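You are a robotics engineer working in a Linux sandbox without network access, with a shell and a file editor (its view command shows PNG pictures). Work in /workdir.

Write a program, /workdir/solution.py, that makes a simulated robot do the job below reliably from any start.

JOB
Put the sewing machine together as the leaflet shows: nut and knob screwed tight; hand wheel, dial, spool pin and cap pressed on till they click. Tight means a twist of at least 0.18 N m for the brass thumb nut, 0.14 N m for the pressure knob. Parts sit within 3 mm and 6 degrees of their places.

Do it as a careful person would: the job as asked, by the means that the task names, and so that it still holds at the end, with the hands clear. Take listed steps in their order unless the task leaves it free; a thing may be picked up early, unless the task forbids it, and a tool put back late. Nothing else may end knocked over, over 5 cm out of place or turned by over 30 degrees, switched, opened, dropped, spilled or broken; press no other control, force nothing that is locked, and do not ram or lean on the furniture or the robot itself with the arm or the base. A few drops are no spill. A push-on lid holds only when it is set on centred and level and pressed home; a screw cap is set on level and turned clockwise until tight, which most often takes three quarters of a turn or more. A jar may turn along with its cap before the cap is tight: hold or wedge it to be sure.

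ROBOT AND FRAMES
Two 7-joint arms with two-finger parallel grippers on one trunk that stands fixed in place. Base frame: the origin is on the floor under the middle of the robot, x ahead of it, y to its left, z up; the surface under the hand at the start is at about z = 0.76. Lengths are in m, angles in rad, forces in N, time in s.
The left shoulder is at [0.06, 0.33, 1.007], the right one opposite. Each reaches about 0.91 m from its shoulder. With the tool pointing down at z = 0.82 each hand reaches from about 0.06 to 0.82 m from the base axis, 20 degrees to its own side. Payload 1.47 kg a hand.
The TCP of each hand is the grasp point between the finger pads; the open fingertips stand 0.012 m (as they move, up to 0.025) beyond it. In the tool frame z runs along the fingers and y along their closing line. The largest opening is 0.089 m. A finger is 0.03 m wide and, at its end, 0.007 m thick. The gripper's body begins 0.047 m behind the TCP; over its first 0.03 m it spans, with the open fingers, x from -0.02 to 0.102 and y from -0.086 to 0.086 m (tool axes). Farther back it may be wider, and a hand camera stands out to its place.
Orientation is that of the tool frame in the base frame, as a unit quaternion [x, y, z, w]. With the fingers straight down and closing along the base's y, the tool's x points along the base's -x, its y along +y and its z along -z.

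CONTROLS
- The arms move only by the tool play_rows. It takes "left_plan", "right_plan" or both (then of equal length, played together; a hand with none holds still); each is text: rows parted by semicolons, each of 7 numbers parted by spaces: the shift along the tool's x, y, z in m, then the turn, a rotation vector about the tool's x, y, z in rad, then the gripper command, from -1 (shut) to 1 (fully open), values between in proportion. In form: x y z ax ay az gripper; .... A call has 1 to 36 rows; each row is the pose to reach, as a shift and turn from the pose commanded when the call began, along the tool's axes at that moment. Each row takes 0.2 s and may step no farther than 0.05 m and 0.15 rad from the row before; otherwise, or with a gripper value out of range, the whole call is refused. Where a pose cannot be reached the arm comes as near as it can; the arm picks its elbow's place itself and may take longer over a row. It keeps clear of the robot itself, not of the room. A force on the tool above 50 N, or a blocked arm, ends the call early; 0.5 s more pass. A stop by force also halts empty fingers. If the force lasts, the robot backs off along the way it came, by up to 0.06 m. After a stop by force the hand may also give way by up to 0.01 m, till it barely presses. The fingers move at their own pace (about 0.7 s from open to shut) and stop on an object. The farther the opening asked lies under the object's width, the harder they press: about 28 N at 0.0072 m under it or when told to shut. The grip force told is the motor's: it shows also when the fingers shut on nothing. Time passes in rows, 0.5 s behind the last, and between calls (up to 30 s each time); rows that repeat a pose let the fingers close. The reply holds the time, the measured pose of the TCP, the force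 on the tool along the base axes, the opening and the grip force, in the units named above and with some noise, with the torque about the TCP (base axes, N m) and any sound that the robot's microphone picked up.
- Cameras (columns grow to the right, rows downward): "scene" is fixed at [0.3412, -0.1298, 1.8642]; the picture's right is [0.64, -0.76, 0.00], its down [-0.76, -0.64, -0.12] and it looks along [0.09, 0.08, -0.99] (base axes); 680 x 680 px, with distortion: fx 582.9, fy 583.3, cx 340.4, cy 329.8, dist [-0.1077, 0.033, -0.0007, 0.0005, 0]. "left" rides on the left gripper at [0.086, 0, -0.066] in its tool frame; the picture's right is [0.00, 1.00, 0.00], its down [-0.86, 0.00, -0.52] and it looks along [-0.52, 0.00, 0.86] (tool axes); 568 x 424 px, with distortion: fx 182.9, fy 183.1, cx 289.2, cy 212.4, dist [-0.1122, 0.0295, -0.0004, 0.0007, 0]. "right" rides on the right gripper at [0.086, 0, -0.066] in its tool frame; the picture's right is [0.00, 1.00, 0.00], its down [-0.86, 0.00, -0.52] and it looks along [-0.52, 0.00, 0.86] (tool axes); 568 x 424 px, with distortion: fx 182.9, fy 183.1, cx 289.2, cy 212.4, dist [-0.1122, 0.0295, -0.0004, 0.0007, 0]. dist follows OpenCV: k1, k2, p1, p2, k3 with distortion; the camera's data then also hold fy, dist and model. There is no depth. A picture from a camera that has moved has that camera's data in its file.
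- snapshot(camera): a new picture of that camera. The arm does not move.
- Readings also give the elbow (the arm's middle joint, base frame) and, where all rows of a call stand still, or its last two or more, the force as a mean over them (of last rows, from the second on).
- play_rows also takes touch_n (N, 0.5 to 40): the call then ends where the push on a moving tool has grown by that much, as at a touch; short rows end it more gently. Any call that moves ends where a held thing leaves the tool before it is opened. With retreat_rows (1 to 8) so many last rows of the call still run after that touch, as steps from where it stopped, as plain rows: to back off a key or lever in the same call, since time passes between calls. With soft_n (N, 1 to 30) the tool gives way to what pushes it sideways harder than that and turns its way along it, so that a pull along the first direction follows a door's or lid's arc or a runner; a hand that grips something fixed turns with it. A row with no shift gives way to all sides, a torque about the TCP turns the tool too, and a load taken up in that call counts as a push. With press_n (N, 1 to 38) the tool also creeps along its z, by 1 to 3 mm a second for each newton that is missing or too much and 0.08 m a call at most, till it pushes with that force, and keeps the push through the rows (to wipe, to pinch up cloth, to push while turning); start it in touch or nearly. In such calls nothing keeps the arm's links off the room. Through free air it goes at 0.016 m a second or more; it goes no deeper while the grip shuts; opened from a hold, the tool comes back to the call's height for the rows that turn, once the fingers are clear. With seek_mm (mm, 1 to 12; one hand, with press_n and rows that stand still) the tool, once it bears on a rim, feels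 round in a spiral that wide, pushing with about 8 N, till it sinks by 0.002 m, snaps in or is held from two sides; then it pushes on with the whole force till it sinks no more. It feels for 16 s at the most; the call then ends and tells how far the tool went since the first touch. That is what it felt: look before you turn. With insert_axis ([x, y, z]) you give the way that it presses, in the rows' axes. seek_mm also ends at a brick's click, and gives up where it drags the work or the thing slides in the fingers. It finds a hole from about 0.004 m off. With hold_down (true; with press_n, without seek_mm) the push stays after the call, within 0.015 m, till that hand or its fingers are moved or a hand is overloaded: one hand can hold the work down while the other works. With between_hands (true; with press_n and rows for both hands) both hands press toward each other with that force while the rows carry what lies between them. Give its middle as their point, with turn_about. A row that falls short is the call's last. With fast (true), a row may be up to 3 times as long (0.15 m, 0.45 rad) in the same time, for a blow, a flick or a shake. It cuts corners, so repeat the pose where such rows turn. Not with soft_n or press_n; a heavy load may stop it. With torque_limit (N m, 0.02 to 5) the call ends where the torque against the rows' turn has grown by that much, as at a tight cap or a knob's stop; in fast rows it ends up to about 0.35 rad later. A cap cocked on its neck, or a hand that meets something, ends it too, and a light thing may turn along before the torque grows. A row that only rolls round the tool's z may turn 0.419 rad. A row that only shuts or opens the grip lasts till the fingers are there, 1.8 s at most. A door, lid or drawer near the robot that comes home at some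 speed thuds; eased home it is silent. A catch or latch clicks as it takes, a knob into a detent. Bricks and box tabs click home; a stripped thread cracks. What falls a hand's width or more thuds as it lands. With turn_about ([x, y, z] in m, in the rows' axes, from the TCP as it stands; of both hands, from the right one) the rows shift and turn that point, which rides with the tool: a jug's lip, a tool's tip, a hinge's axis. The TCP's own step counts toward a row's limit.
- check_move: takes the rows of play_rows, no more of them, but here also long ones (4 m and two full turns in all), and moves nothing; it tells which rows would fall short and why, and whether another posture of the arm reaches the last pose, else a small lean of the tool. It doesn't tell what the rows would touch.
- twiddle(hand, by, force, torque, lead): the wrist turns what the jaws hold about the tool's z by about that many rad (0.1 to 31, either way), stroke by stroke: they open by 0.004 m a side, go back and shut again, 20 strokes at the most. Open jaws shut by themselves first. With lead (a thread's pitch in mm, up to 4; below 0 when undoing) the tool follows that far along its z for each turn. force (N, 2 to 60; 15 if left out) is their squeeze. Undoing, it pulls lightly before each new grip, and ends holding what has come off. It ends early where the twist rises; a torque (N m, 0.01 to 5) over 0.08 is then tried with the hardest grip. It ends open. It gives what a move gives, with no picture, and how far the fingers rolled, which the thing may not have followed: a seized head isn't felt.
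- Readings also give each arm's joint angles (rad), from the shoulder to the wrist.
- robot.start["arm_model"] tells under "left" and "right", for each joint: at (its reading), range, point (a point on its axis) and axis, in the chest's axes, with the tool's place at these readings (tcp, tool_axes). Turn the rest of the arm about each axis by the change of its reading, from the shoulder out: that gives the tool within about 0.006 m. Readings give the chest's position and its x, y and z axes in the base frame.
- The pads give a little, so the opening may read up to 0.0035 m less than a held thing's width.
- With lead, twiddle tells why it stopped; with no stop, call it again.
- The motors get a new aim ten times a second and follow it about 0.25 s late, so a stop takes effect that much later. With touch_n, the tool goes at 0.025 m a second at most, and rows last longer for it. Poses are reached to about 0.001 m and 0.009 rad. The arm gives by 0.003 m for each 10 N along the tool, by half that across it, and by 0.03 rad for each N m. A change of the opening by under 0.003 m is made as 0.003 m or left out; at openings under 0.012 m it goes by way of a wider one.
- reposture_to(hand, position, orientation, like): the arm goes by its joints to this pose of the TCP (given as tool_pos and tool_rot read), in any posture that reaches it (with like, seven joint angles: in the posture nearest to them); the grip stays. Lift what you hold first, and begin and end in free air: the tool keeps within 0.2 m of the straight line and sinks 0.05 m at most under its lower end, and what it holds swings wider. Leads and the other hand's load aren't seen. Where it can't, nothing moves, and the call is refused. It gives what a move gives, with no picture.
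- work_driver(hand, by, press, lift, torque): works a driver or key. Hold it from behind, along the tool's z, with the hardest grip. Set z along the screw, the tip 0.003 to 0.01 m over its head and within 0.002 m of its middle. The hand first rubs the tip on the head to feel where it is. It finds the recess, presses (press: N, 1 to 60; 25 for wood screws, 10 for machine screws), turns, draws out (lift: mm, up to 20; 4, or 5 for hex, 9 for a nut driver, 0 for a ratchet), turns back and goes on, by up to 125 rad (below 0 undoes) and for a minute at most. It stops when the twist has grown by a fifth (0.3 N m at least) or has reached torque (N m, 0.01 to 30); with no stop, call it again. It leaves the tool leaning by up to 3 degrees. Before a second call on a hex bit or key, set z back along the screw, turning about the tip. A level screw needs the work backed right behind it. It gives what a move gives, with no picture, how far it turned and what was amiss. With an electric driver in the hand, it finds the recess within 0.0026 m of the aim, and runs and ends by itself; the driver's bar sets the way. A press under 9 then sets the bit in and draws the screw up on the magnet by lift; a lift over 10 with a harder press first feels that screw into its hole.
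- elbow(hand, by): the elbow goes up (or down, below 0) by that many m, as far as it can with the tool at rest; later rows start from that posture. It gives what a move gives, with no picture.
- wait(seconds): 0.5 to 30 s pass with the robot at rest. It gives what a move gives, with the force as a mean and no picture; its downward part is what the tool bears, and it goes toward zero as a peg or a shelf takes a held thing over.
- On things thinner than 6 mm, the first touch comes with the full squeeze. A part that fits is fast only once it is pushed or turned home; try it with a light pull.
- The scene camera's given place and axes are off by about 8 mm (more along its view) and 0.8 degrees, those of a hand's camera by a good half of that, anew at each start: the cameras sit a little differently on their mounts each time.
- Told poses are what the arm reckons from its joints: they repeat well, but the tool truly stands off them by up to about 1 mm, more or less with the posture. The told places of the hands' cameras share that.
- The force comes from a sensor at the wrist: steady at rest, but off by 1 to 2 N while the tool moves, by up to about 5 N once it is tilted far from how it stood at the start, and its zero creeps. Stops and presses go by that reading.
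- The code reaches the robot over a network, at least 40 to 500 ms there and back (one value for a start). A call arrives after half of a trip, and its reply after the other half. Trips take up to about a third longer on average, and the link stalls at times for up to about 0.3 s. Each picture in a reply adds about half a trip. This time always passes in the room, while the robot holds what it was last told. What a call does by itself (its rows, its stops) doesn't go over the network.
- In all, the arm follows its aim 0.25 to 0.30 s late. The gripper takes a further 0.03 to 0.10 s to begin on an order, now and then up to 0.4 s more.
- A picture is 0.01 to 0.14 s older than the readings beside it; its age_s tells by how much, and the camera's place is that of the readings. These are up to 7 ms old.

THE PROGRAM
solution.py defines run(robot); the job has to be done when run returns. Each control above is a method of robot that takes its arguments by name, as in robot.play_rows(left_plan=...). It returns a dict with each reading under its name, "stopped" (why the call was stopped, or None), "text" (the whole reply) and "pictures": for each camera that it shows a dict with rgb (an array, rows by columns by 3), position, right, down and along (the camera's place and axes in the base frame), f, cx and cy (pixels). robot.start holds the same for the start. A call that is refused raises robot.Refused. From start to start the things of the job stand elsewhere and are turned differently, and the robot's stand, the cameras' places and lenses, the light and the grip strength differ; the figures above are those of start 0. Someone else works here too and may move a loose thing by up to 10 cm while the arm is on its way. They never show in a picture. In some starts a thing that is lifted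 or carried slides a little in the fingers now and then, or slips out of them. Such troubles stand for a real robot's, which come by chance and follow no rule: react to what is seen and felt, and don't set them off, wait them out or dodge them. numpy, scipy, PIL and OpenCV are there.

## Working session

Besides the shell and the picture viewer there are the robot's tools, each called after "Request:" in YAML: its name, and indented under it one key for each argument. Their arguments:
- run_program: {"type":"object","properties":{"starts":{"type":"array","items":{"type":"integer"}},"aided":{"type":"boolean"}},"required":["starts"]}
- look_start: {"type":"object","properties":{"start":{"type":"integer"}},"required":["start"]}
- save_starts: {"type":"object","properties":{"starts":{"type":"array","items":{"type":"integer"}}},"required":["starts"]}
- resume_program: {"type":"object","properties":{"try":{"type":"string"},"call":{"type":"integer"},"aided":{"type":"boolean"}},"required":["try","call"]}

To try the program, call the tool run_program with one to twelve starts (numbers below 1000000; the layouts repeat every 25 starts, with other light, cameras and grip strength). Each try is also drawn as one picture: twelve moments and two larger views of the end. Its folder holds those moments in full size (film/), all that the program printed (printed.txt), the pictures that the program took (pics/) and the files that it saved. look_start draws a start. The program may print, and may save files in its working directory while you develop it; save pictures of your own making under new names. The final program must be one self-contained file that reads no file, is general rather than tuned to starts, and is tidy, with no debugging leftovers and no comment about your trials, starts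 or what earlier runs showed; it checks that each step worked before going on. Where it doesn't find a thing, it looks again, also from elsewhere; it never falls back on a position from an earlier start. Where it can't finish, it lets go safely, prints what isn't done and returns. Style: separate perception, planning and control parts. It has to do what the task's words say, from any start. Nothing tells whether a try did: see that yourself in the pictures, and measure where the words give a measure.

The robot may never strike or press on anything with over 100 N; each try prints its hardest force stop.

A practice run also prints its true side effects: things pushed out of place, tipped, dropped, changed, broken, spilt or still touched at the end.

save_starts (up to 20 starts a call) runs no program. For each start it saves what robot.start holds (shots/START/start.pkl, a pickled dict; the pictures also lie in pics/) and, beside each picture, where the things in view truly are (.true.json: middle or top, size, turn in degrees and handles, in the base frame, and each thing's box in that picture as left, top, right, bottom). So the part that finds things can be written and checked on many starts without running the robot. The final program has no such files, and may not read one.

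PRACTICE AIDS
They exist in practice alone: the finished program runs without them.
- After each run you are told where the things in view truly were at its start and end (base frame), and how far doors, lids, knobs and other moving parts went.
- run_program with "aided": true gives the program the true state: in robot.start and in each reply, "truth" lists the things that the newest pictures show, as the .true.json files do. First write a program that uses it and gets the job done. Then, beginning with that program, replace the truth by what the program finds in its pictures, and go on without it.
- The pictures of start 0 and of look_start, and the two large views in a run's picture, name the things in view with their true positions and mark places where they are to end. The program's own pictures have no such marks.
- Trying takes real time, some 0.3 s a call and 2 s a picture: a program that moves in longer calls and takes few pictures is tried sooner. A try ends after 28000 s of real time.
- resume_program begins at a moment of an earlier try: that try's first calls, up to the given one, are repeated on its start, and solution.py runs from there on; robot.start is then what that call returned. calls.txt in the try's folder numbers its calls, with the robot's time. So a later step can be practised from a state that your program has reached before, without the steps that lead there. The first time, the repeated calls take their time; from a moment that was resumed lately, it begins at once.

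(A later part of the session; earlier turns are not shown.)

View /tmp/m0.png

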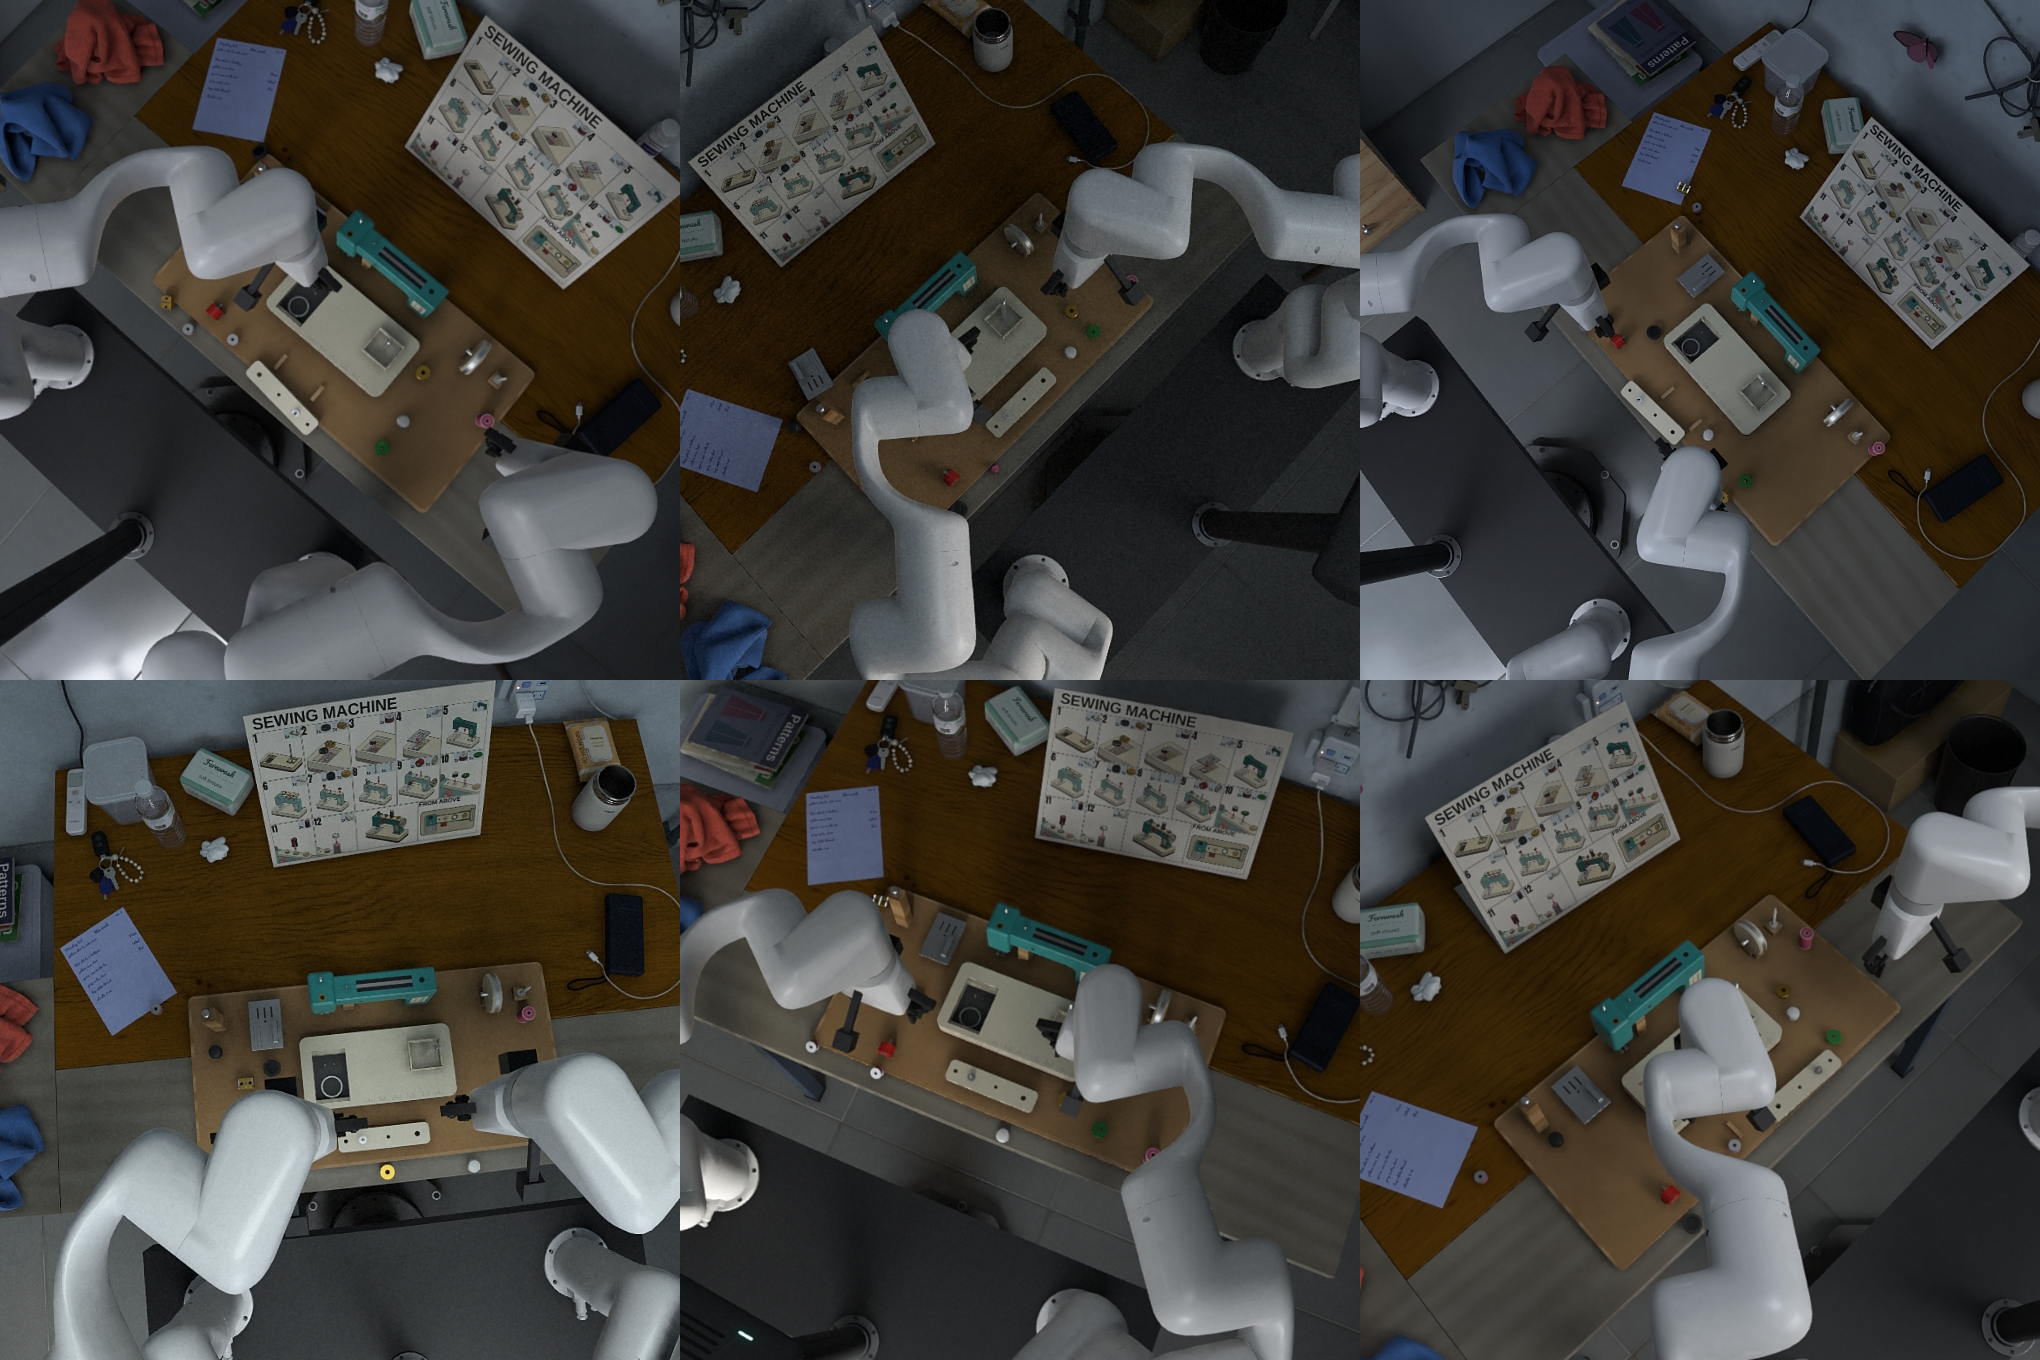

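```bash
cd /workdir; sed -n 234,420p /tmp/all.txt | sed 's/\[0\.0[0-9]*, 0\.0[0-9]*, 0\.0[0-9]*\] //' 
```

```text
== pink cotton reel
0 [0.489, -0.362, 0.789] -170.0 0 [0.769, 0.809] 
1 [0.345, -0.222, 0.789] 140.0 0 [0.769, 0.809] 
2 [0.727, -0.432, 0.789] 151.0 0 [0.769, 0.809] 
3 [0.522, -0.285, 0.789] 57.0 0 [0.769, 0.809] 
4 [0.367, -0.348, 0.789] 21.0 0 [0.769, 0.809] 
5 [0.6, -0.254, 0.789] 85.0 0 [0.769, 0.809] 
6 [0.557, -0.345, 0.789] -81.0 0 [0.769, 0.809] 
7 [0.505, -0.372, 0.789] -176.0 0 [0.769, 0.809] 
8 [0.386, -0.147, 0.789] -120.0 0 [0.769, 0.809] 
9 [0.565, -0.191, 0.789] 171.0 0 [0.769, 0.809] 
10 [0.567, -0.318, 0.789] -127.0 0 [0.769, 0.809] 
11 [0.564, -0.356, 0.789] 82.0 0 [0.769, 0.809] 
12 [0.572, -0.314, 0.789] 156.0 0 [0.769, 0.809] 
13 [0.611, -0.22, 0.789] -132.0 0 [0.769, 0.809] 
14 [0.526, -0.27, 0.772] -176.0 90 [0.755, 0.789] 
15 [0.493, -0.27, 0.789] 161.0 0 [0.769, 0.809] 
16 [0.487, -0.202, 0.789] 89.0 0 [0.769, 0.809] 
17 [0.547, -0.227, 0.789] 128.0 0 [0.769, 0.809] 
18 [0.45, -0.267, 0.789] 52.0 0 [0.769, 0.809] 
19 [0.554, -0.389, 0.789] 89.0 0 [0.769, 0.809] 
20 [0.706, -0.287, 0.772] -90.0 90 [0.755, 0.789] 
21 [0.321, -0.191, 0.789] -25.0 0 [0.769, 0.809] 
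22 [0.386, -0.428, 0.772] 0.0 90 [0.76, 0.784] 
23 [0.39, -0.289, 0.789] -45.0 0 [0.769, 0.809] 
24 [0.557, -0.297, 0.789] 63.0 0 [0.769, 0.809] 
== brass thumb nut
0 [0.485, -0.22, 0.776] -109.0 0 [0.769, 0.783] 
1 [0.39, -0.099, 0.776] -173.0 0 [0.769, 0.783] 
2 [0.429, -0.294, 0.772] -49.0 51 [0.754, 0.791] 
3 [0.267, 0.002, 0.767] -101.0 0 [0.76, 0.774] 
4 [0.406, -0.176, 0.776] 149.0 0 [0.769, 0.783] 
5 [0.555, -0.15, 0.776] -90.0 0 [0.769, 0.783] 
6 [0.364, -0.072, 0.767] 38.0 0 [0.76, 0.774] 
7 [0.519, -0.213, 0.776] 93.0 0 [0.769, 0.783] 
8 [0.536, -0.084, 0.776] -26.0 0 [0.769, 0.783] 
9 [0.397, -0.034, 0.776] 36.0 0 [0.769, 0.783] 
10 [0.409, -0.13, 0.776] -171.0 0 [0.769, 0.783] 
11 [0.327, -0.109, 0.771] 68.0 44 [0.754, 0.789] 
12 [0.591, -0.203, 0.776] 110.0 0 [0.769, 0.783] 
13 [0.374, -0.059, 0.769] -103.0 16 [0.758, 0.78] 
14 [0.548, -0.084, 0.776] 152.0 0 [0.769, 0.783] 
15 [0.357, -0.104, 0.776] 90.0 0 [0.769, 0.783] 
16 [0.531, -0.101, 0.776] 16.0 0 [0.769, 0.783] 
17 [0.484, -0.126, 0.776] -87.0 0 [0.769, 0.783] 
18 [0.336, -0.114, 0.776] 82.0 0 [0.769, 0.783] 
19 [0.363, -0.122, 0.767] 25.0 0 [0.76, 0.774] 
20 [0.324, -0.138, 0.769] 31.0 16 [0.757, 0.781] 
21 [0.27, 0.002, 0.767] -153.0 0 [0.76, 0.774] 
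22 [0.534, -0.255, 0.776] 165.0 0 [0.769, 0.783] 
23 [0.502, -0.167, 0.776] 60.0 0 [0.769, 0.783] 
24 [0.433, -0.144, 0.776] 66.0 0 [0.769, 0.783] 
== pressure knob
0 [0.538, 0.268, 0.777] -36.0 0 [0.769, 0.786] 
1 [0.609, 0.454, 0.773] 23.0 23 [0.758, 0.787] 
2 [0.485, 0.153, 0.777] -116.0 0 [0.769, 0.786] 
3 [0.514, 0.292, 0.777] 150.0 0 [0.769, 0.786] 
4 [0.561, 0.323, 0.768] 117.0 0 [0.76, 0.777] 
5 [0.623, 0.327, 0.777] 123.0 0 [0.769, 0.786] 
6 [0.367, 0.24, 0.768] -85.0 0 [0.76, 0.777] 
7 [0.314, 0.304, 0.768] 162.0 0 [0.76, 0.777] 
8 [0.644, 0.518, 0.769] -53.0 1 [0.76, 0.777] 
9 [0.674, 0.411, 0.777] -26.0 0 [0.769, 0.786] 
10 [0.521, 0.185, 0.777] -113.0 0 [0.769, 0.786] 
11 [0.591, 0.368, 0.768] 41.0 0 [0.76, 0.777] 
12 [0.475, 0.186, 0.777] 100.0 0 [0.769, 0.786] 
13 [0.7, 0.435, 0.777] -138.0 0 [0.769, 0.786] 
14 [0.547, 0.313, 0.777] 77.0 0 [0.769, 0.786] 
15 [0.467, 0.279, 0.777] -171.0 0 [0.769, 0.786] 
16 [0.695, 0.429, 0.777] -149.0 0 [0.769, 0.786] 
17 [0.314, 0.222, 0.768] 80.0 0 [0.76, 0.777] 
18 [0.441, 0.216, 0.777] -106.0 0 [0.769, 0.786] 
19 [0.726, 0.252, 0.772] -19.0 90 [0.755, 0.789] 
20 [0.353, 0.206, 0.777] 92.0 0 [0.769, 0.786] 
21 [0.267, 0.322, 0.768] -28.0 0 [0.76, 0.777] 
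22 [0.338, 0.275, 0.777] -86.0 0 [0.769, 0.786] 
23 [0.539, 0.166, 0.777] -123.0 0 [0.769, 0.786] 
24 [0.371, 0.286, 0.768] -78.0 0 [0.76, 0.777] 
== hand wheel
0 [0.566, -0.268, 0.805] -180.0 90 [0.768, 0.842] 
1 [0.566, -0.117, 0.805] -180.0 90 [0.768, 0.842] 
2 [0.716, -0.318, 0.805] -180.0 90 [0.768, 0.842] 
3 [0.566, -0.218, 0.805] -180.0 90 [0.768, 0.842] 
4 [0.616, -0.268, 0.805] -180.0 90 [0.768, 0.842] 
5 [0.666, -0.168, 0.805] 180.0 90 [0.768, 0.842] 
6 [0.666, -0.267, 0.805] -180.0 90 [0.768, 0.842] 
7 [0.616, -0.268, 0.805] -180.0 90 [0.768, 0.842] 
8 [0.616, -0.118, 0.805] -180.0 90 [0.768, 0.842] 
9 [0.616, -0.118, 0.805] -180.0 90 [0.768, 0.842] 
10 [0.666, -0.218, 0.805] -180.0 90 [0.768, 0.842] 
11 [0.616, -0.268, 0.805] -180.0 90 [0.768, 0.842] 
12 [0.666, -0.218, 0.805] -180.0 90 [0.768, 0.842] 
13 [0.666, -0.118, 0.805] -180.0 90 [0.768, 0.842] 
14 [0.666, -0.118, 0.805] -180.0 90 [0.768, 0.842] 
15 [0.566, -0.167, 0.805] -180.0 90 [0.768, 0.842] 
16 [0.716, -0.118, 0.805] -180.0 90 [0.768, 0.842] 
17 [0.616, -0.168, 0.805] -180.0 90 [0.768, 0.842] 
18 [0.616, -0.167, 0.805] -180.0 90 [0.768, 0.842] 
19 [0.666, -0.318, 0.805] -180.0 90 [0.768, 0.842] 
20 [0.616, -0.168, 0.805] -180.0 90 [0.768, 0.842] 
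21 [0.566, -0.118, 0.805] -180.0 90 [0.768, 0.842] 
22 [0.616, -0.268, 0.805] 180.0 90 [0.768, 0.842] 
23 [0.666, -0.217, 0.805] -180.0 90 [0.768, 0.842] 
24 [0.666, -0.218, 0.805] -180.0 90 [0.768, 0.842] 
== tension dial
0 [0.325, 0.15, 0.783] -90.0 90 [0.769, 0.797] 
1 [0.325, 0.3, 0.783] -90.0 90 [0.769, 0.797] 
2 [0.475, 0.1, 0.783] -90.0 90 [0.769, 0.797] 
3 [0.325, 0.2, 0.783] -90.0 90 [0.769, 0.797] 
4 [0.375, 0.15, 0.783] -90.0 90 [0.769, 0.797] 
5 [0.425, 0.25, 0.783] -90.0 90 [0.769, 0.797] 
6 [0.425, 0.15, 0.783] -90.0 90 [0.769, 0.797] 
7 [0.375, 0.15, 0.783] -90.0 90 [0.769, 0.797] 
8 [0.375, 0.3, 0.783] -90.0 90 [0.769, 0.797] 
9 [0.375, 0.3, 0.783] -90.0 90 [0.769, 0.797] 
10 [0.425, 0.2, 0.783] -90.0 90 [0.769, 0.797] 
11 [0.375, 0.15, 0.783] -90.0 90 [0.769, 0.797] 
12 [0.425, 0.2, 0.783] -90.0 90 [0.769, 0.797] 
13 [0.425, 0.3, 0.783] -90.0 90 [0.769, 0.797] 
14 [0.425, 0.3, 0.783] -90.0 90 [0.769, 0.797] 
15 [0.325, 0.25, 0.783] -90.0 90 [0.769, 0.797] 
16 [0.475, 0.3, 0.783] -90.0 90 [0.769, 0.797] 
17 [0.375, 0.25, 0.783] -90.0 90 [0.769, 0.797] 
18 [0.375, 0.25, 0.783] -90.0 90 [0.769, 0.797] 
19 [0.425, 0.1, 0.783] -90.0 90 [0.769, 0.797] 
20 [0.375, 0.25, 0.783] -90.0 90 [0.769, 0.797] 
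21 [0.325, 0.3, 0.783] -90.0 90 [0.769, 0.797] 
22 [0.375, 0.15, 0.783] -90.0 90 [0.769, 0.797] 
23 [0.425, 0.2, 0.783] -90.0 90 [0.769, 0.797] 
24 [0.425, 0.2, 0.783] -90.0 90 [0.769, 0.797] 
== spool pin
0 [0.565, -0.335, 0.805] -90.0 0 [0.773, 0.838] 
1 [0.565, -0.185, 0.805] -90.0 0 [0.773, 0.838] 
2 [0.715, -0.385, 0.805] -90.0 0 [0.773, 0.838] 
3 [0.565, -0.285, 0.805] -90.0 0 [0.773, 0.838] 
4 [0.615, -0.335, 0.805] -90.0 0 [0.773, 0.838] 
5 [0.665, -0.235, 0.805] -90.0 0 [0.773, 0.838] 
6 [0.665, -0.335, 0.805] -90.0 0 [0.773, 0.838] 
7 [0.615, -0.335, 0.805] -90.0 0 [0.773, 0.838] 
8 [0.615, -0.185, 0.805] -90.0 0 [0.773, 0.838] 
9 [0.615, -0.185, 0.805] -90.0 0 [0.773, 0.838] 
10 [0.665, -0.285, 0.805] -90.0 0 [0.773, 0.838] 
11 [0.615, -0.335, 0.805] -90.0 0 [0.773, 0.838] 
12 [0.665, -0.285, 0.805] -90.0 0 [0.773, 0.838] 
13 [0.665, -0.185, 0.805] -90.0 0 [0.773, 0.838] 
14 [0.665, -0.185, 0.805] -90.0 0 [0.773, 0.838] 
15 [0.565, -0.235, 0.805] -90.0 0 [0.773, 0.838] 
16 [0.715, -0.185, 0.805] -90.0 0 [0.773, 0.838] 
17 [0.615, -0.235, 0.805] -90.0 0 [0.773, 0.838] 
18 [0.615, -0.235, 0.805] -90.0 0 [0.773, 0.838] 
19 [0.665, -0.385, 0.805] -90.0 0 [0.773, 0.838] 
20 [0.615, -0.235, 0.805] -90.0 0 [0.773, 0.838] 
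21 [0.565, -0.185, 0.805] -90.0 0 [0.773, 0.838] 
22 [0.615, -0.335, 0.805] -90.0 0 [0.773, 0.838] 
23 [0.665, -0.285, 0.805] -90.0 0 [0.773, 0.838] 
24 [0.665, -0.285, 0.805] -90.0 0 [0.773, 0.838] 
== spool cap
0 [0.393, -0.25, 0.775] -90.0 0 [0.769, 0.781] 
1 [0.333, -0.038, 0.775] -25.0 0 [0.769, 0.781] 
2 [0.486, -0.178, 0.775] -24.0 0 [0.769, 0.781] 
3 [0.26, -0.156, 0.766] -101.0 0 [0.76, 0.772] 
4 [0.31, -0.099, 0.766] -153.0 0 [0.76, 0.772] 
5 [0.513, -0.132, 0.775] -2.0 0 [0.769, 0.781] 
6 [0.399, -0.179, 0.775] 8.0 0 [0.769, 0.781] 
7 [0.472, -0.239, 0.775] 154.0 0 [0.769, 0.781] 
8 [0.466, -0.094, 0.775] -122.0 0 [0.769, 0.781] 
9 [0.498, -0.091, 0.775] 149.0 0 [0.769, 0.781] 
10 [0.451, -0.138, 0.775] -169.0 0 [0.769, 0.781] 
11 [0.577, -0.216, 0.775] 6.0 0 [0.769, 0.781] 
12 [0.493, -0.2, 0.775] -90.0 0 [0.769, 0.781] 
13 [0.417, -0.008, 0.775] -65.0 0 [0.769, 0.781] 
14 [0.376, -0.096, 0.771] -90.0 29 [0.76, 0.782] 
15 [0.27, 0.06, 0.766] 167.0 0 [0.76, 0.772] 
16 [0.428, -0.033, 0.772] 88.0 35 [0.76, 0.784] 
17 [0.329, -0.053, 0.772] 29.0 41 [0.757, 0.787] 
18 [0.392, -0.067, 0.775] 4.0 0 [0.769, 0.781] 
19 [0.379, -0.181, 0.772] -174.0 39 [0.759, 0.785] 
20 [0.482, -0.146, 0.775] -42.0 0 [0.769, 0.781] 
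21 [0.393, -0.1, 0.775] -90.0 0 [0.769, 0.781] 
22 [0.41, -0.144, 0.775] 81.0 0 [0.769, 0.781] 
23 [0.36, -0.062, 0.766] -90.0 0 [0.76, 0.772] 
24 [0.375, -0.195, 0.771] 10.0 28 [0.759, 0.783] 
```

Request:
look_start:
  start: 3

```text
t: 0.0
left_tool_pos: [0.3684, 0.1339, 1.1275]
left_tool_rot: [0.0, 1.0, 0.001, 0.0]
left_force: [0.0, 0.0, 0.0]
left_torque: [0.0, 0.0, 0.0]
left_grip_width: 0.0888
left_grasp_force: 0.0
left_joint angles: [1.101, -0.4, -0.407, 1.934, -0.155, 1.578, -2.419]
left_elbow: [0.0471, 0.401, 1.296]
right_tool_pos: [0.3716, -0.1237, 1.107]
right_tool_rot: [0.0, 1.0, 0.0, 0.0]
right_force: [0.0, 0.0, 0.0]
right_torque: [0.0, 0.0, 0.0]
right_grip_width: 0.0888
right_grasp_force: 0.0
right_joint angles: [1.021, -0.372, -0.346, 1.983, -0.124, 1.51, -2.436]
right_elbow: [0.044, -0.3911, 1.2981]
chest position: [-0.0, 0.0001, 1.007]
chest axes: [[1.0, -0.0002, 0.0], [0.0002, 1.0, 0.0], [0.0, 0.0, 1.0]]
pictures: runs/003_start3/pics/000_scene.png, runs/003_start3/pics/000_right.png, runs/003_start3/pics/000_left.png
```

```bash
cd /workdir; ls -R runs; python3 -c "
from PIL import Image
im=Image.open('runs/003_start3/pics/000_scene.png').crop((140,250,620,530)).resize((1920,1120),Image.LANCZOS); im.save('/tmp/a.png')
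im=Image.open('shots/3/pics/000_scene.png').crop((230,0,510,200)).resize((1680,1200),Image.LANCZOS); im.save('/tmp/b.png')
"
```

```text
runs:
003_start3

runs/003_start3:
pics

runs/003_start3/pics:
000_left.json
000_left.png
000_right.json
000_right.png
000_scene.json
000_scene.png
```

View /tmp/a.png

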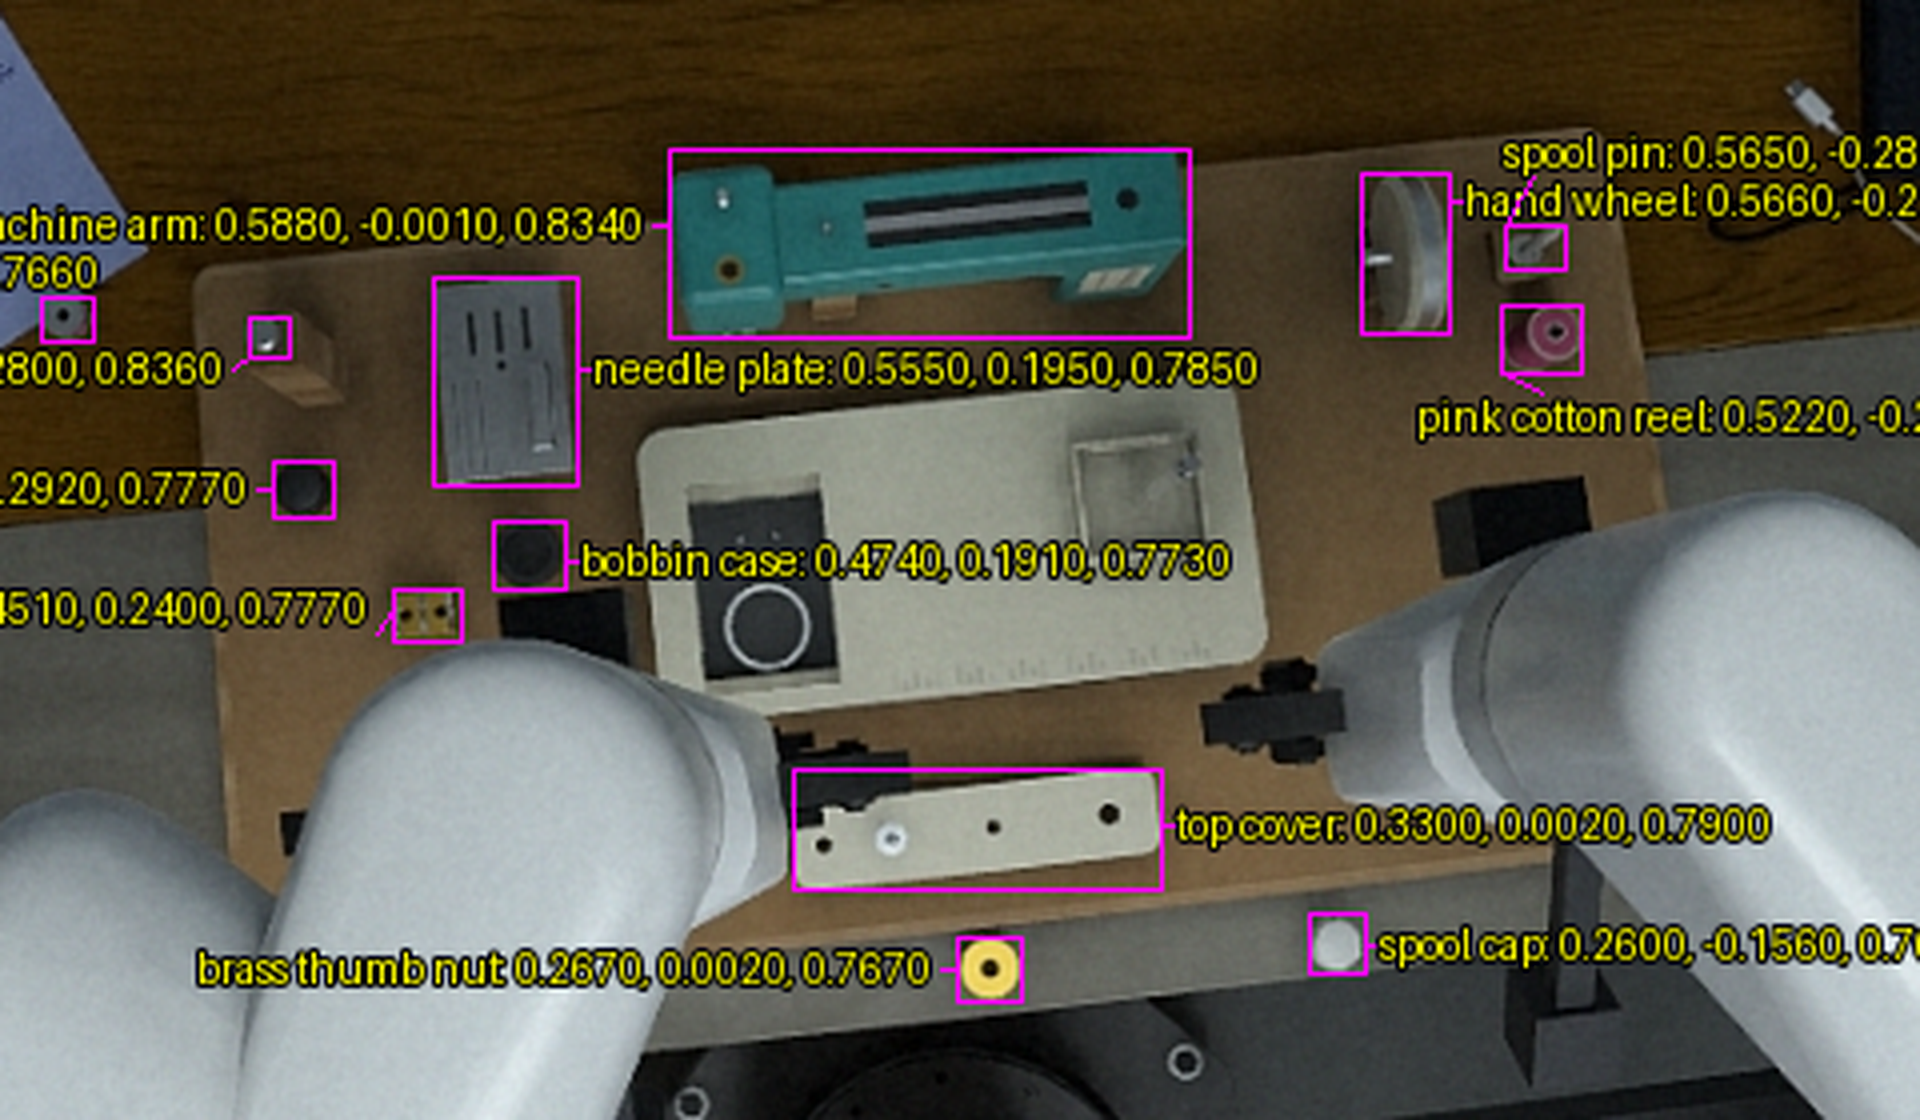

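```bash
mkdir -p /workdir/dev && cd /workdir && cat > dev/xlib.py <<'EOF'
import math, pickle, time
import numpy as np
from scipy.spatial.transform import Rotation as Rot

def pose(p, R):
    T=np.eye(4); T[:3,:3]=R; T[:3,3]=p; return T
def rotv(v): return Rot.from_rotvec(np.asarray(v,float)).as_matrix()
def logr(R): return Rot.from_matrix(R).as_rotvec()
DOWN=np.diag([-1.,1,-1])
def down(yaw=0., pitch=0., roll=0.):
    return rotv([0,0,math.radians(yaw)])@DOWN@rotv([0,math.radians(pitch),0])@rotv([math.radians(roll),0,0])
CAM=np.array([0.086,0,-0.066])
class X:
    def __init__(s, robot):
        s.r=robot; s.last=robot.start; s.g={'left':1.,'right':1.}; s.log=[]; s.n=0
    def T(s,h):
        return pose(s.last[h+'_tool_pos'], Rot.from_quat(s.last[h+'_tool_rot']).as_matrix())
    def call(s,name,**k):
        t=time.time(); s.last=getattr(s.r,name)(**k); s.n+=1
        return s.last
    def rows(s,h,T,step=0.045,turn=0.14,hold=0,g=None):
        D=np.linalg.inv(s.T(h))@T; v=logr(D[:3,:3]); d=D[:3,3]
        n=max(1,math.ceil(np.linalg.norm(d)/step),math.ceil(np.linalg.norm(v)/turn))
        g=s.g[h] if g is None else g
        R=[list(d*i/n)+list(v*i/n)+[g] for i in range(1,n+1)]
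        return R+[R[-1]]*hold
    def txt(s,R): return ';'.join(' '.join('%.5f'%x for x in r) for r in R)
    def move(s,h,T,step=0.045,turn=0.14,hold=0,**k):
        while True:
            R=s.rows(h,T,step,turn,hold)
            r=s.call('play_rows',**{h+'_plan':s.txt(R[:36])},**k)
            if len(R)<=36 or r['stopped']: break
        E=np.linalg.inv(T)@s.T(h)
        print('move',s.n,h,'err mm',np.round(E[:3,3]*1000,1),'deg',np.round(np.degrees(logr(E[:3,:3])),2),r['stopped'],list(r['pictures']),'q',r[h+'_joint angles'],'t',r['t'])
        return r
    def snap(s,c,tag=''):
        r=s.call('snapshot',camera=c)
        d=dict(r); d['tag']=tag; d['cam']=c; s.log.append(d); return r
    def save(s,f='log.pkl'): pickle.dump(s.log,open(f,'wb'))
    def camat(s,target,dist,R):
        along=R@np.array([-0.5176,0,0.8557])
        return pose(np.asarray(target)-dist*along-R@CAM,R)
EOF
cat > dev/e1.py <<'EOF'
def run(robot):
    import os,sys
    print(os.getcwd(), os.cpu_count(), sys.version, [a for a in dir(robot) if not a.startswith('_')])
    x=X(robot)
    print(robot.start.get('truth'))
    r=x.move('right',pose([0.35,-0.35,1.1],down(0)))
    print(r['text'])
    r=x.snap('scene'); print(r['text']); print(r.keys())
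    r=x.move('left',pose([0.35,0.4,1.1],down(0)))
    r=x.snap('scene')
    T=x.T('left')
    r=robot.check_move(left_plan=x.txt(x.rows('left',pose([0.85,0.4,0.8],down(0)))))
    print(r)
    for tgt,d,R in [([0.45,0.08,0.79],0.2,down(0)),([0.45,0.08,0.79],0.2,down(-60)),([0.45,0.08,0.79],0.2,down(-120)),([0.45,0.08,0.79],0.2,down(0,25))]:
        r=x.move('left',x.camat(tgt,d+0.05,R),hold=2)
        x.snap('left')
    print(r['text'])
    t=time.time(); a=np.random.rand(1000,1000); a@a; print('mm',time.time()-t)
    x.save()
EOF
cat dev/xlib.py dev/e1.py > solution.py
```

```text
(no output)
```

Request:
run_program:
  starts: [3]
  aided: true

```text
start 3: the program crashed; ended at 3 s after 2 calls; force stops 0; side effects: none; picture: runs/004_start3/film.png
truly, at the start (base frame, m): feed dog middle [0.451, 0.24, 0.777], turned -90.0 degrees; bobbin case middle [0.474, 0.191, 0.773], turned -100.0 degrees; pink bobbin middle [0.383, 0.172, 0.775], turned 97.0 degrees; pink bobbin middle [0.608, 0.401, 0.766], turned 104.0 degrees; needle plate middle [0.555, 0.195, 0.785], turned -90.0 degrees; machine arm middle [0.588, -0.001, 0.834], turned -90.0 degrees; top cover middle [0.33, 0.002, 0.79], turned -90.0 degrees; needle bar middle [0.565, 0.28, 0.836], turned -90.0 degrees; felt pad middle [0.33, -0.2, 0.779], turned -90.0 degrees; pink cotton reel middle [0.522, -0.285, 0.789], turned 57.0 degrees; brass thumb nut middle [0.267, 0.002, 0.767], turned -101.0 degrees; pressure knob middle [0.514, 0.292, 0.777], turned 150.0 degrees; hand wheel middle [0.566, -0.218, 0.805], turned -180.0 degrees; tension dial middle [0.325, 0.2, 0.783], turned -90.0 degrees; spool pin middle [0.565, -0.285, 0.805], turned -90.0 degrees; spool cap middle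 [0.26, -0.156, 0.766], turned -101.0 degrees
truly, at the end (base frame, m): feed dog middle [0.451, 0.24, 0.777], turned -90.0 degrees; bobbin case middle [0.474, 0.191, 0.773], turned -100.0 degrees; pink bobbin middle [0.383, 0.172, 0.775], turned 97.0 degrees; pink bobbin middle [0.608, 0.401, 0.766], turned 104.0 degrees; needle plate middle [0.555, 0.195, 0.785], turned -90.0 degrees; machine arm middle [0.588, -0.001, 0.834], turned -90.0 degrees; top cover middle [0.33, 0.002, 0.79], turned -90.0 degrees; needle bar middle [0.565, 0.28, 0.836], turned -90.0 degrees; felt pad middle [0.33, -0.2, 0.779], turned -90.0 degrees; pink cotton reel middle [0.522, -0.285, 0.789], turned 57.0 degrees; brass thumb nut middle [0.267, 0.002, 0.767], turned -101.0 degrees; pressure knob middle [0.514, 0.292, 0.777], turned 150.0 degrees; hand wheel middle [0.566, -0.218, 0.805], turned -180.0 degrees; tension dial middle [0.325, 0.2, 0.783], turned -90.0 degrees; spool pin middle [0.565, -0.285, 0.805], turned -90.0 degrees; spool cap middle [0.26, -0.156, 0.766], turned -101.0 degrees
0.027, 0.026, 0.014], 'yaw': -101.0, 'tilt': 0, 'foot_top_z': [0.76, 0.774]}, {'name': 'pressure knob', 'centre': [0.514, 0.292, 0.777], 'size': [0.025, 0.024, 0.017], 'yaw': 150.0, 'tilt': 0, 'foot_top_z': [0.769, 0.786]}, {'name': 'hand wheel', 'centre': [0.566, -0.218, 0.805], 'size': [0.072, 0.072, 0.031], 'yaw': -180.0, 'tilt': 90, 'foot_top_z': [0.768, 0.842]}, {'name': 'tension dial', 'centre': [0.325, 0.2, 0.783], 'size': [0.028, 0.028, 0.03], 'yaw': -90.0, 'tilt': 90, 'foot_top_z': [0.769, 0.797]}, {'name': 'spool pin', 'centre': [0.565, -0.285, 0.805], 'size': [0.016, 0.016, 0.065], 'yaw': -90.0, 'tilt': 0, 'foot_top_z': [0.773, 0.838]}, {'name': 'spool cap', 'centre': [0.26, -0.156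, 0.766], 'size': [0.024, 0.024, 0.012], 'yaw': -101.0, 'tilt': 0, 'foot_top_z': [0.76, 0.772]}]
move 1 right err mm [ 0.8 -0.7 -0.1] deg [-0.11 -0.11  0.  ] None [] q [0.812, -0.794, -0.538, 2.194, -0.374, 1.658, -2.759] t 2.1
t: 2.1
left_tool_pos: [0.3683, 0.1338, 1.1275]
left_tool_rot: [0.0, 1.0, 0.001, 0.0]
left_force: [0.1, 0.2, 0.0]
left_torque: [-0.03, 0.01, 0.0]
left_grip_width: 0.0888
left_grasp_force: 0.0
left_joint angles: [1.103, -0.4, -0.407, 1.934, -0.155, 1.578, -2.419]
left_elbow: [0.0471, 0.401, 1.296]
right_tool_pos: [0.3492, -0.3507, 1.1001]
right_tool_rot: [0.0, 1.0, 0.001, 0.001]
right_force: [0.2, 0.1, 0.4]
right_torque: [-0.02, 0.04, 0.01]
right_grip_width: 0.0888
right_grasp_force: 0.0
right_joint angles: [0.812, -0.794, -0.538, 2.194, -0.374, 1.658, -2.759]
right_elbow: [-0.0429, -0.4769, 1.244]
right joints allow a turn about the tool's z of: [6.283, -1.396]
chest position: [-0.0, 0.0001, 1.007]
chest axes: [[1.0, -0.0001, 0.0], [0.0001, 1.0, 0.0], [0.0, 0.0, 1.0]]
taken
dict_keys(['stopped', 'text', 'taken', 'truth', 'pictures'])
Traceback (most recent call last):
  File "solution.py", line 51, in run
    r=x.move('left',pose([0.35,0.4,1.1],down(0)))
  File "solution.py", line 30, in move
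    R=s.rows(h,T,step,turn,hold)
  File "solution.py", line 22, in rows
    D=np.linalg.inv(s.T(h))@T; v=logr(D[:3,:3]); d=D[:3,3]
                    ~~~^^^
  File "solution.py", line 17, in T
    return pose(s.last[h+'_tool_pos'], Rot.from_quat(s.last[h+'_tool_rot']).as_matrix())
                ~~~~~~^^^^^^^^^^^^^^^
KeyError: 'left_tool_pos'
```

```bash
cd /workdir; ls -R runs/004_start3; cat runs/004_start3/calls.txt; python3 - <<'EOF'
s=open('dev/xlib.py').read()
s=s.replace("t=time.time(); s.last=getattr(s.r,name)(**k); s.n+=1\n        return s.last","r=getattr(s.r,name)(**k); s.n+=1; s.last={**s.last,**r}\n        return r")
s=s.replace("d=dict(r); d['tag']","d=dict(s.last); d['tag']")
open('dev/xlib.py','w').write(s)
s=open('dev/e1.py').read()
s=s.replace("    print(robot.start.get('truth'))\n","")
open('dev/e1.py','w').write(s)
EOF
cat dev/xlib.py dev/e1.py > solution.py
```

```text
runs/004_start3:
calls.txt
film
film.png
pics
printed.txt
solution.py

runs/004_start3/film:
00_0s.png
01_0s.png
02_0s.png
03_2s.png
04_2s.png
05_2s.png
06_2s.png
07_2s.png
08_2s.png
09_3s.png
10_3s.png
11_3s.png

runs/004_start3/pics:
000_left.json
000_left.png
000_right.json
000_right.png
000_scene.json
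000_scene.png
002_scene.json
002_scene.png
1 2.1 s play_rows
2 2.3 s snapshot
```

Request:
run_program:
  starts: [3]
  aided: true

```text
start 3: the program ran to its end; ended at 19 s after 13 calls; force stops 0; side effects: none; picture: runs/005_start3/film.png
truly, at the start (base frame, m): feed dog middle [0.451, 0.24, 0.777], turned -90.0 degrees; bobbin case middle [0.474, 0.191, 0.773], turned -100.0 degrees; pink bobbin middle [0.383, 0.172, 0.775], turned 97.0 degrees; pink bobbin middle [0.608, 0.401, 0.766], turned 104.0 degrees; needle plate middle [0.555, 0.195, 0.785], turned -90.0 degrees; machine arm middle [0.588, -0.001, 0.834], turned -90.0 degrees; top cover middle [0.33, 0.002, 0.79], turned -90.0 degrees; needle bar middle [0.565, 0.28, 0.836], turned -90.0 degrees; felt pad middle [0.33, -0.2, 0.779], turned -90.0 degrees; pink cotton reel middle [0.522, -0.285, 0.789], turned 57.0 degrees; brass thumb nut middle [0.267, 0.002, 0.767], turned -101.0 degrees; pressure knob middle [0.514, 0.292, 0.777], turned 150.0 degrees; hand wheel middle [0.566, -0.218, 0.805], turned -180.0 degrees; tension dial middle [0.325, 0.2, 0.783], turned -90.0 degrees; spool pin middle [0.565, -0.285, 0.805], turned -90.0 degrees; spool cap middle [0.26, -0.156, 0.766], turned -101.0 degrees
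truly, at the end (base frame, m): feed dog middle [0.451, 0.24, 0.777], turned -90.0 degrees; bobbin case middle [0.474, 0.191, 0.773], turned -100.0 degrees; pink bobbin middle [0.383, 0.172, 0.775], turned 97.0 degrees; pink bobbin middle [0.608, 0.401, 0.766], turned 104.0 degrees; needle plate middle [0.555, 0.195, 0.785], turned -90.0 degrees; machine arm middle [0.588, -0.001, 0.834], turned -90.0 degrees; top cover middle [0.33, 0.002, 0.79], turned -90.0 degrees; needle bar middle [0.565, 0.28, 0.836], turned -90.0 degrees; felt pad middle [0.33, -0.2, 0.779], turned -90.0 degrees; pink cotton reel middle [0.522, -0.285, 0.789], turned 57.0 degrees; brass thumb nut middle [0.267, 0.002, 0.767], turned -101.0 degrees; pressure knob middle [0.514, 0.292, 0.777], turned 150.0 degrees; hand wheel middle [0.566, -0.218, 0.805], turned -180.0 degrees; tension dial middle [0.325, 0.2, 0.783], turned -90.0 degrees; spool pin middle [0.565, -0.285, 0.805], turned -90.0 degrees; spool cap middle [0.26, -0.156, 0.766], turned -101.0 degrees
yaw': -90.0, 'tilt': 0, 'foot_top_z': [0.777, 0.781]}, {'name': 'pink cotton reel', 'centre': [0.522, -0.285, 0.789], 'size': [0.025, 0.024, 0.04], 'yaw': 57.0, 'tilt': 0, 'foot_top_z': [0.769, 0.809]}, {'name': 'brass thumb nut', 'centre': [0.267, 0.002, 0.767], 'size': [0.027, 0.026, 0.014], 'yaw': -101.0, 'tilt': 0, 'foot_top_z': [0.76, 0.774]}, {'name': 'pressure knob', 'centre': [0.514, 0.292, 0.777], 'size': [0.025, 0.024, 0.017], 'yaw': 150.0, 'tilt': 0, 'foot_top_z': [0.769, 0.786]}, {'name': 'hand wheel', 'centre': [0.566, -0.218, 0.805], 'size': [0.072, 0.072, 0.031], 'yaw': -180.0, 'tilt': 90, 'foot_top_z': [0.768, 0.842]}, {'name': 'tension dial', 'centre': [0.325, 0.2, 0.783], 'size': [0.028, 0.028, 0.03], 'yaw': -90.0, 'tilt':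 90, 'foot_top_z': [0.769, 0.797]}, {'name': 'spool pin', 'centre': [0.565, -0.285, 0.805], 'size': [0.016, 0.016, 0.065], 'yaw': -90.0, 'tilt': 0, 'foot_top_z': [0.773, 0.838]}, {'name': 'spool cap', 'centre': [0.26, -0.156, 0.766], 'size': [0.024, 0.024, 0.012], 'yaw': -101.0, 'tilt': 0, 'foot_top_z': [0.76, 0.772]}], 'pictures': {}}
move 5 left err mm [-0.6  0.3 -0.8] deg [0.   0.   0.11] None [] q [1.22, -0.127, -0.579, 2.243, -0.084, 1.007, -2.452] t 9.6
move 7 left err mm [ 0.  -1.4  0.3] deg [ 0.3  -0.17 -0.16] None [] q [2.08, -0.768, -1.312, 2.201, -0.77, 1.285, -3.06] t 12.8
move 9 left err mm [-14.7 -25.1  -0.3] deg [ 2.00e-02 -2.60e-01 -4.03e+01] None [] q [2.635, -1.876, -0.881, 2.072, -1.531, 2.311, -3.061] t 14.8
move 11 left err mm [-0.2  0.1  0.4] deg [-0.17 -0.04 -0.27] None [] q [2.752, -1.545, -1.154, 1.484, -1.119, 2.149, -1.817] t 18.4
t: 18.4
left_tool_pos: [0.4732, 0.0801, 0.942]
left_tool_rot: [-0.002, 0.976, 0.002, -0.216]
left_force: [1.0, 0.0, -0.3]
left_mean force: [0.91, -0.05, -0.29]
left_torque: [-0.01, 0.15, -0.01]
left_grip_width: 0.0888
left_grasp_force: 0.1
left_joint angles: [2.752, -1.545, -1.154, 1.484, -1.119, 2.149, -1.817]
left_elbow: [0.3488, 0.3969, 1.0361]
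right_tool_pos: [0.3497, -0.3503, 1.1002]
right_tool_rot: [0.0, 1.0, 0.0, 0.0]
right_force: [-0.3, 0.0, 0.1]
right_mean force: [-0.23, 0.05, 0.04]
right_torque: [0.01, -0.03, 0.01]
right_grip_width: 0.0888
right_grasp_force: 0.2
right_joint angles: [0.812, -0.792, -0.538, 2.194, -0.374, 1.658, -2.759]
right_elbow: [-0.0419, -0.4769, 1.245]
left joints allow a turn about the tool's z of: [1.222, -5.585]
chest position: [-0.0, 0.0001, 1.007]
chest axes: [[1.0, 0.0, 0.0], [0.0, 1.0, 0.0], [0.0, 0.0, 1.0]]
mm 0.0737144947052002
```

```bash
cd /workdir; ls runs/005_start3 runs/005_start3/pics; cut -c1-900 runs/005_start3/printed.txt | head -40 | grep -v '^left\|^right\|^chest'; python3 -c "
from PIL import Image
import glob
fs=sorted(glob.glob('runs/005_start3/pics/*left.png'))[1:]
W=Image.new('RGB',(568*2*3//2,424*2*3//2))
for i,f in enumerate(fs[:4]): W.paste(Image.open(f).resize((852,636),Image.LANCZOS),((i%2)*852,(i//2)*636))
W.save('/tmp/a.png')
"
```

```text
runs/005_start3:
calls.txt
film
film.png
log.pkl
pics
printed.txt
solution.py

runs/005_start3/pics:
000_left.json
000_left.png
000_right.json
000_right.png
000_scene.json
000_scene.png
002_scene.json
002_scene.png
004_scene.json
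004_scene.png
007_left.json
007_left.png
010_left.json
010_left.png
012_left.json
012_left.png
015_left.json
015_left.png
/workdir/runs/005_start3 2 3.13.15 (main, Aug  5 2026, 12:25:43) [GCC 15.3.0] ['Refused', 'start']
move 1 right err mm [ 0.4 -0.7  0. ] deg [-0.11  0.    0.  ] None [] q [0.812, -0.792, -0.538, 2.194, -0.375, 1.658, -2.761] t 2.1
t: 2.1
taken
dict_keys(['stopped', 'text', 'taken', 'truth', 'pictures'])
move 3 left err mm [ 0.  -0.3 -0.3] deg [-0.11  0.    0.  ] None [] q [0.869, -0.871, -0.644, 2.161, -0.483, 1.723, -2.801] t 5.3
{'stopped': None, 'text': 'left hand would fall short: row 12, 13 (row 12: joint 7 at its end (1 is at the shoulder); short by 0.042 m and 0.0 rad; no clear posture reaches the last pose from here)', 'left hand would fall short': 'row 12, 13 (row 12: joint 7 at its end (1 is at the shoulder); short by 0.042 m and 0.0 rad; no clear posture reaches the last pose from here)', 'truth': [{'name': 'feed dog', 'centre': [0.451, 0.24, 0.777], 'size': [0.028, 0.02, 0.015], 'yaw': -90.0, 'tilt': 0, 'foot_top_z': [0.769, 0.784]}, {'name': 'bobbin case', 'centre': [0.474, 0.191, 0.773], 'size': [0.032, 0.032, 0.009], 'yaw': -100.0, 'tilt': 0, 'foot_top_z': [0.769, 0.778]}, {'name': 'pink bobbin', 'centre': [0.383, 0.172, 0.775], 'size': [0.02, 0.019, 0.012], 'yaw': 97.0, 'tilt': 0, 'foot_top_z': [0.769, 0.781]}, {'name': 'pink bobbin', 'centre': [0.608, 0.401, 0.766], 'size': [0.02, 0.019, 0.012], '
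move 5 left err mm [-0.6  0.3 -0.8] deg [0.   0.   0.11] None [] q [1.22, -0.127, -0.579, 2.243, -0.084, 1.007, -2.452] t 9.6
move 7 left err mm [ 0.  -1.4  0.3] deg [ 0.3  -0.17 -0.16] None [] q [2.08, -0.768, -1.312, 2.201, -0.77, 1.285, -3.06] t 12.8
move 9 left err mm [-14.7 -25.1  -0.3] deg [ 2.00e-02 -2.60e-01 -4.03e+01] None [] q [2.635, -1.876, -0.881, 2.072, -1.531, 2.311, -3.061] t 14.8
move 11 left err mm [-0.2  0.1  0.4] deg [-0.17 -0.04 -0.27] None [] q [2.752, -1.545, -1.154, 1.484, -1.119, 2.149, -1.817] t 18.4
t: 18.4
```

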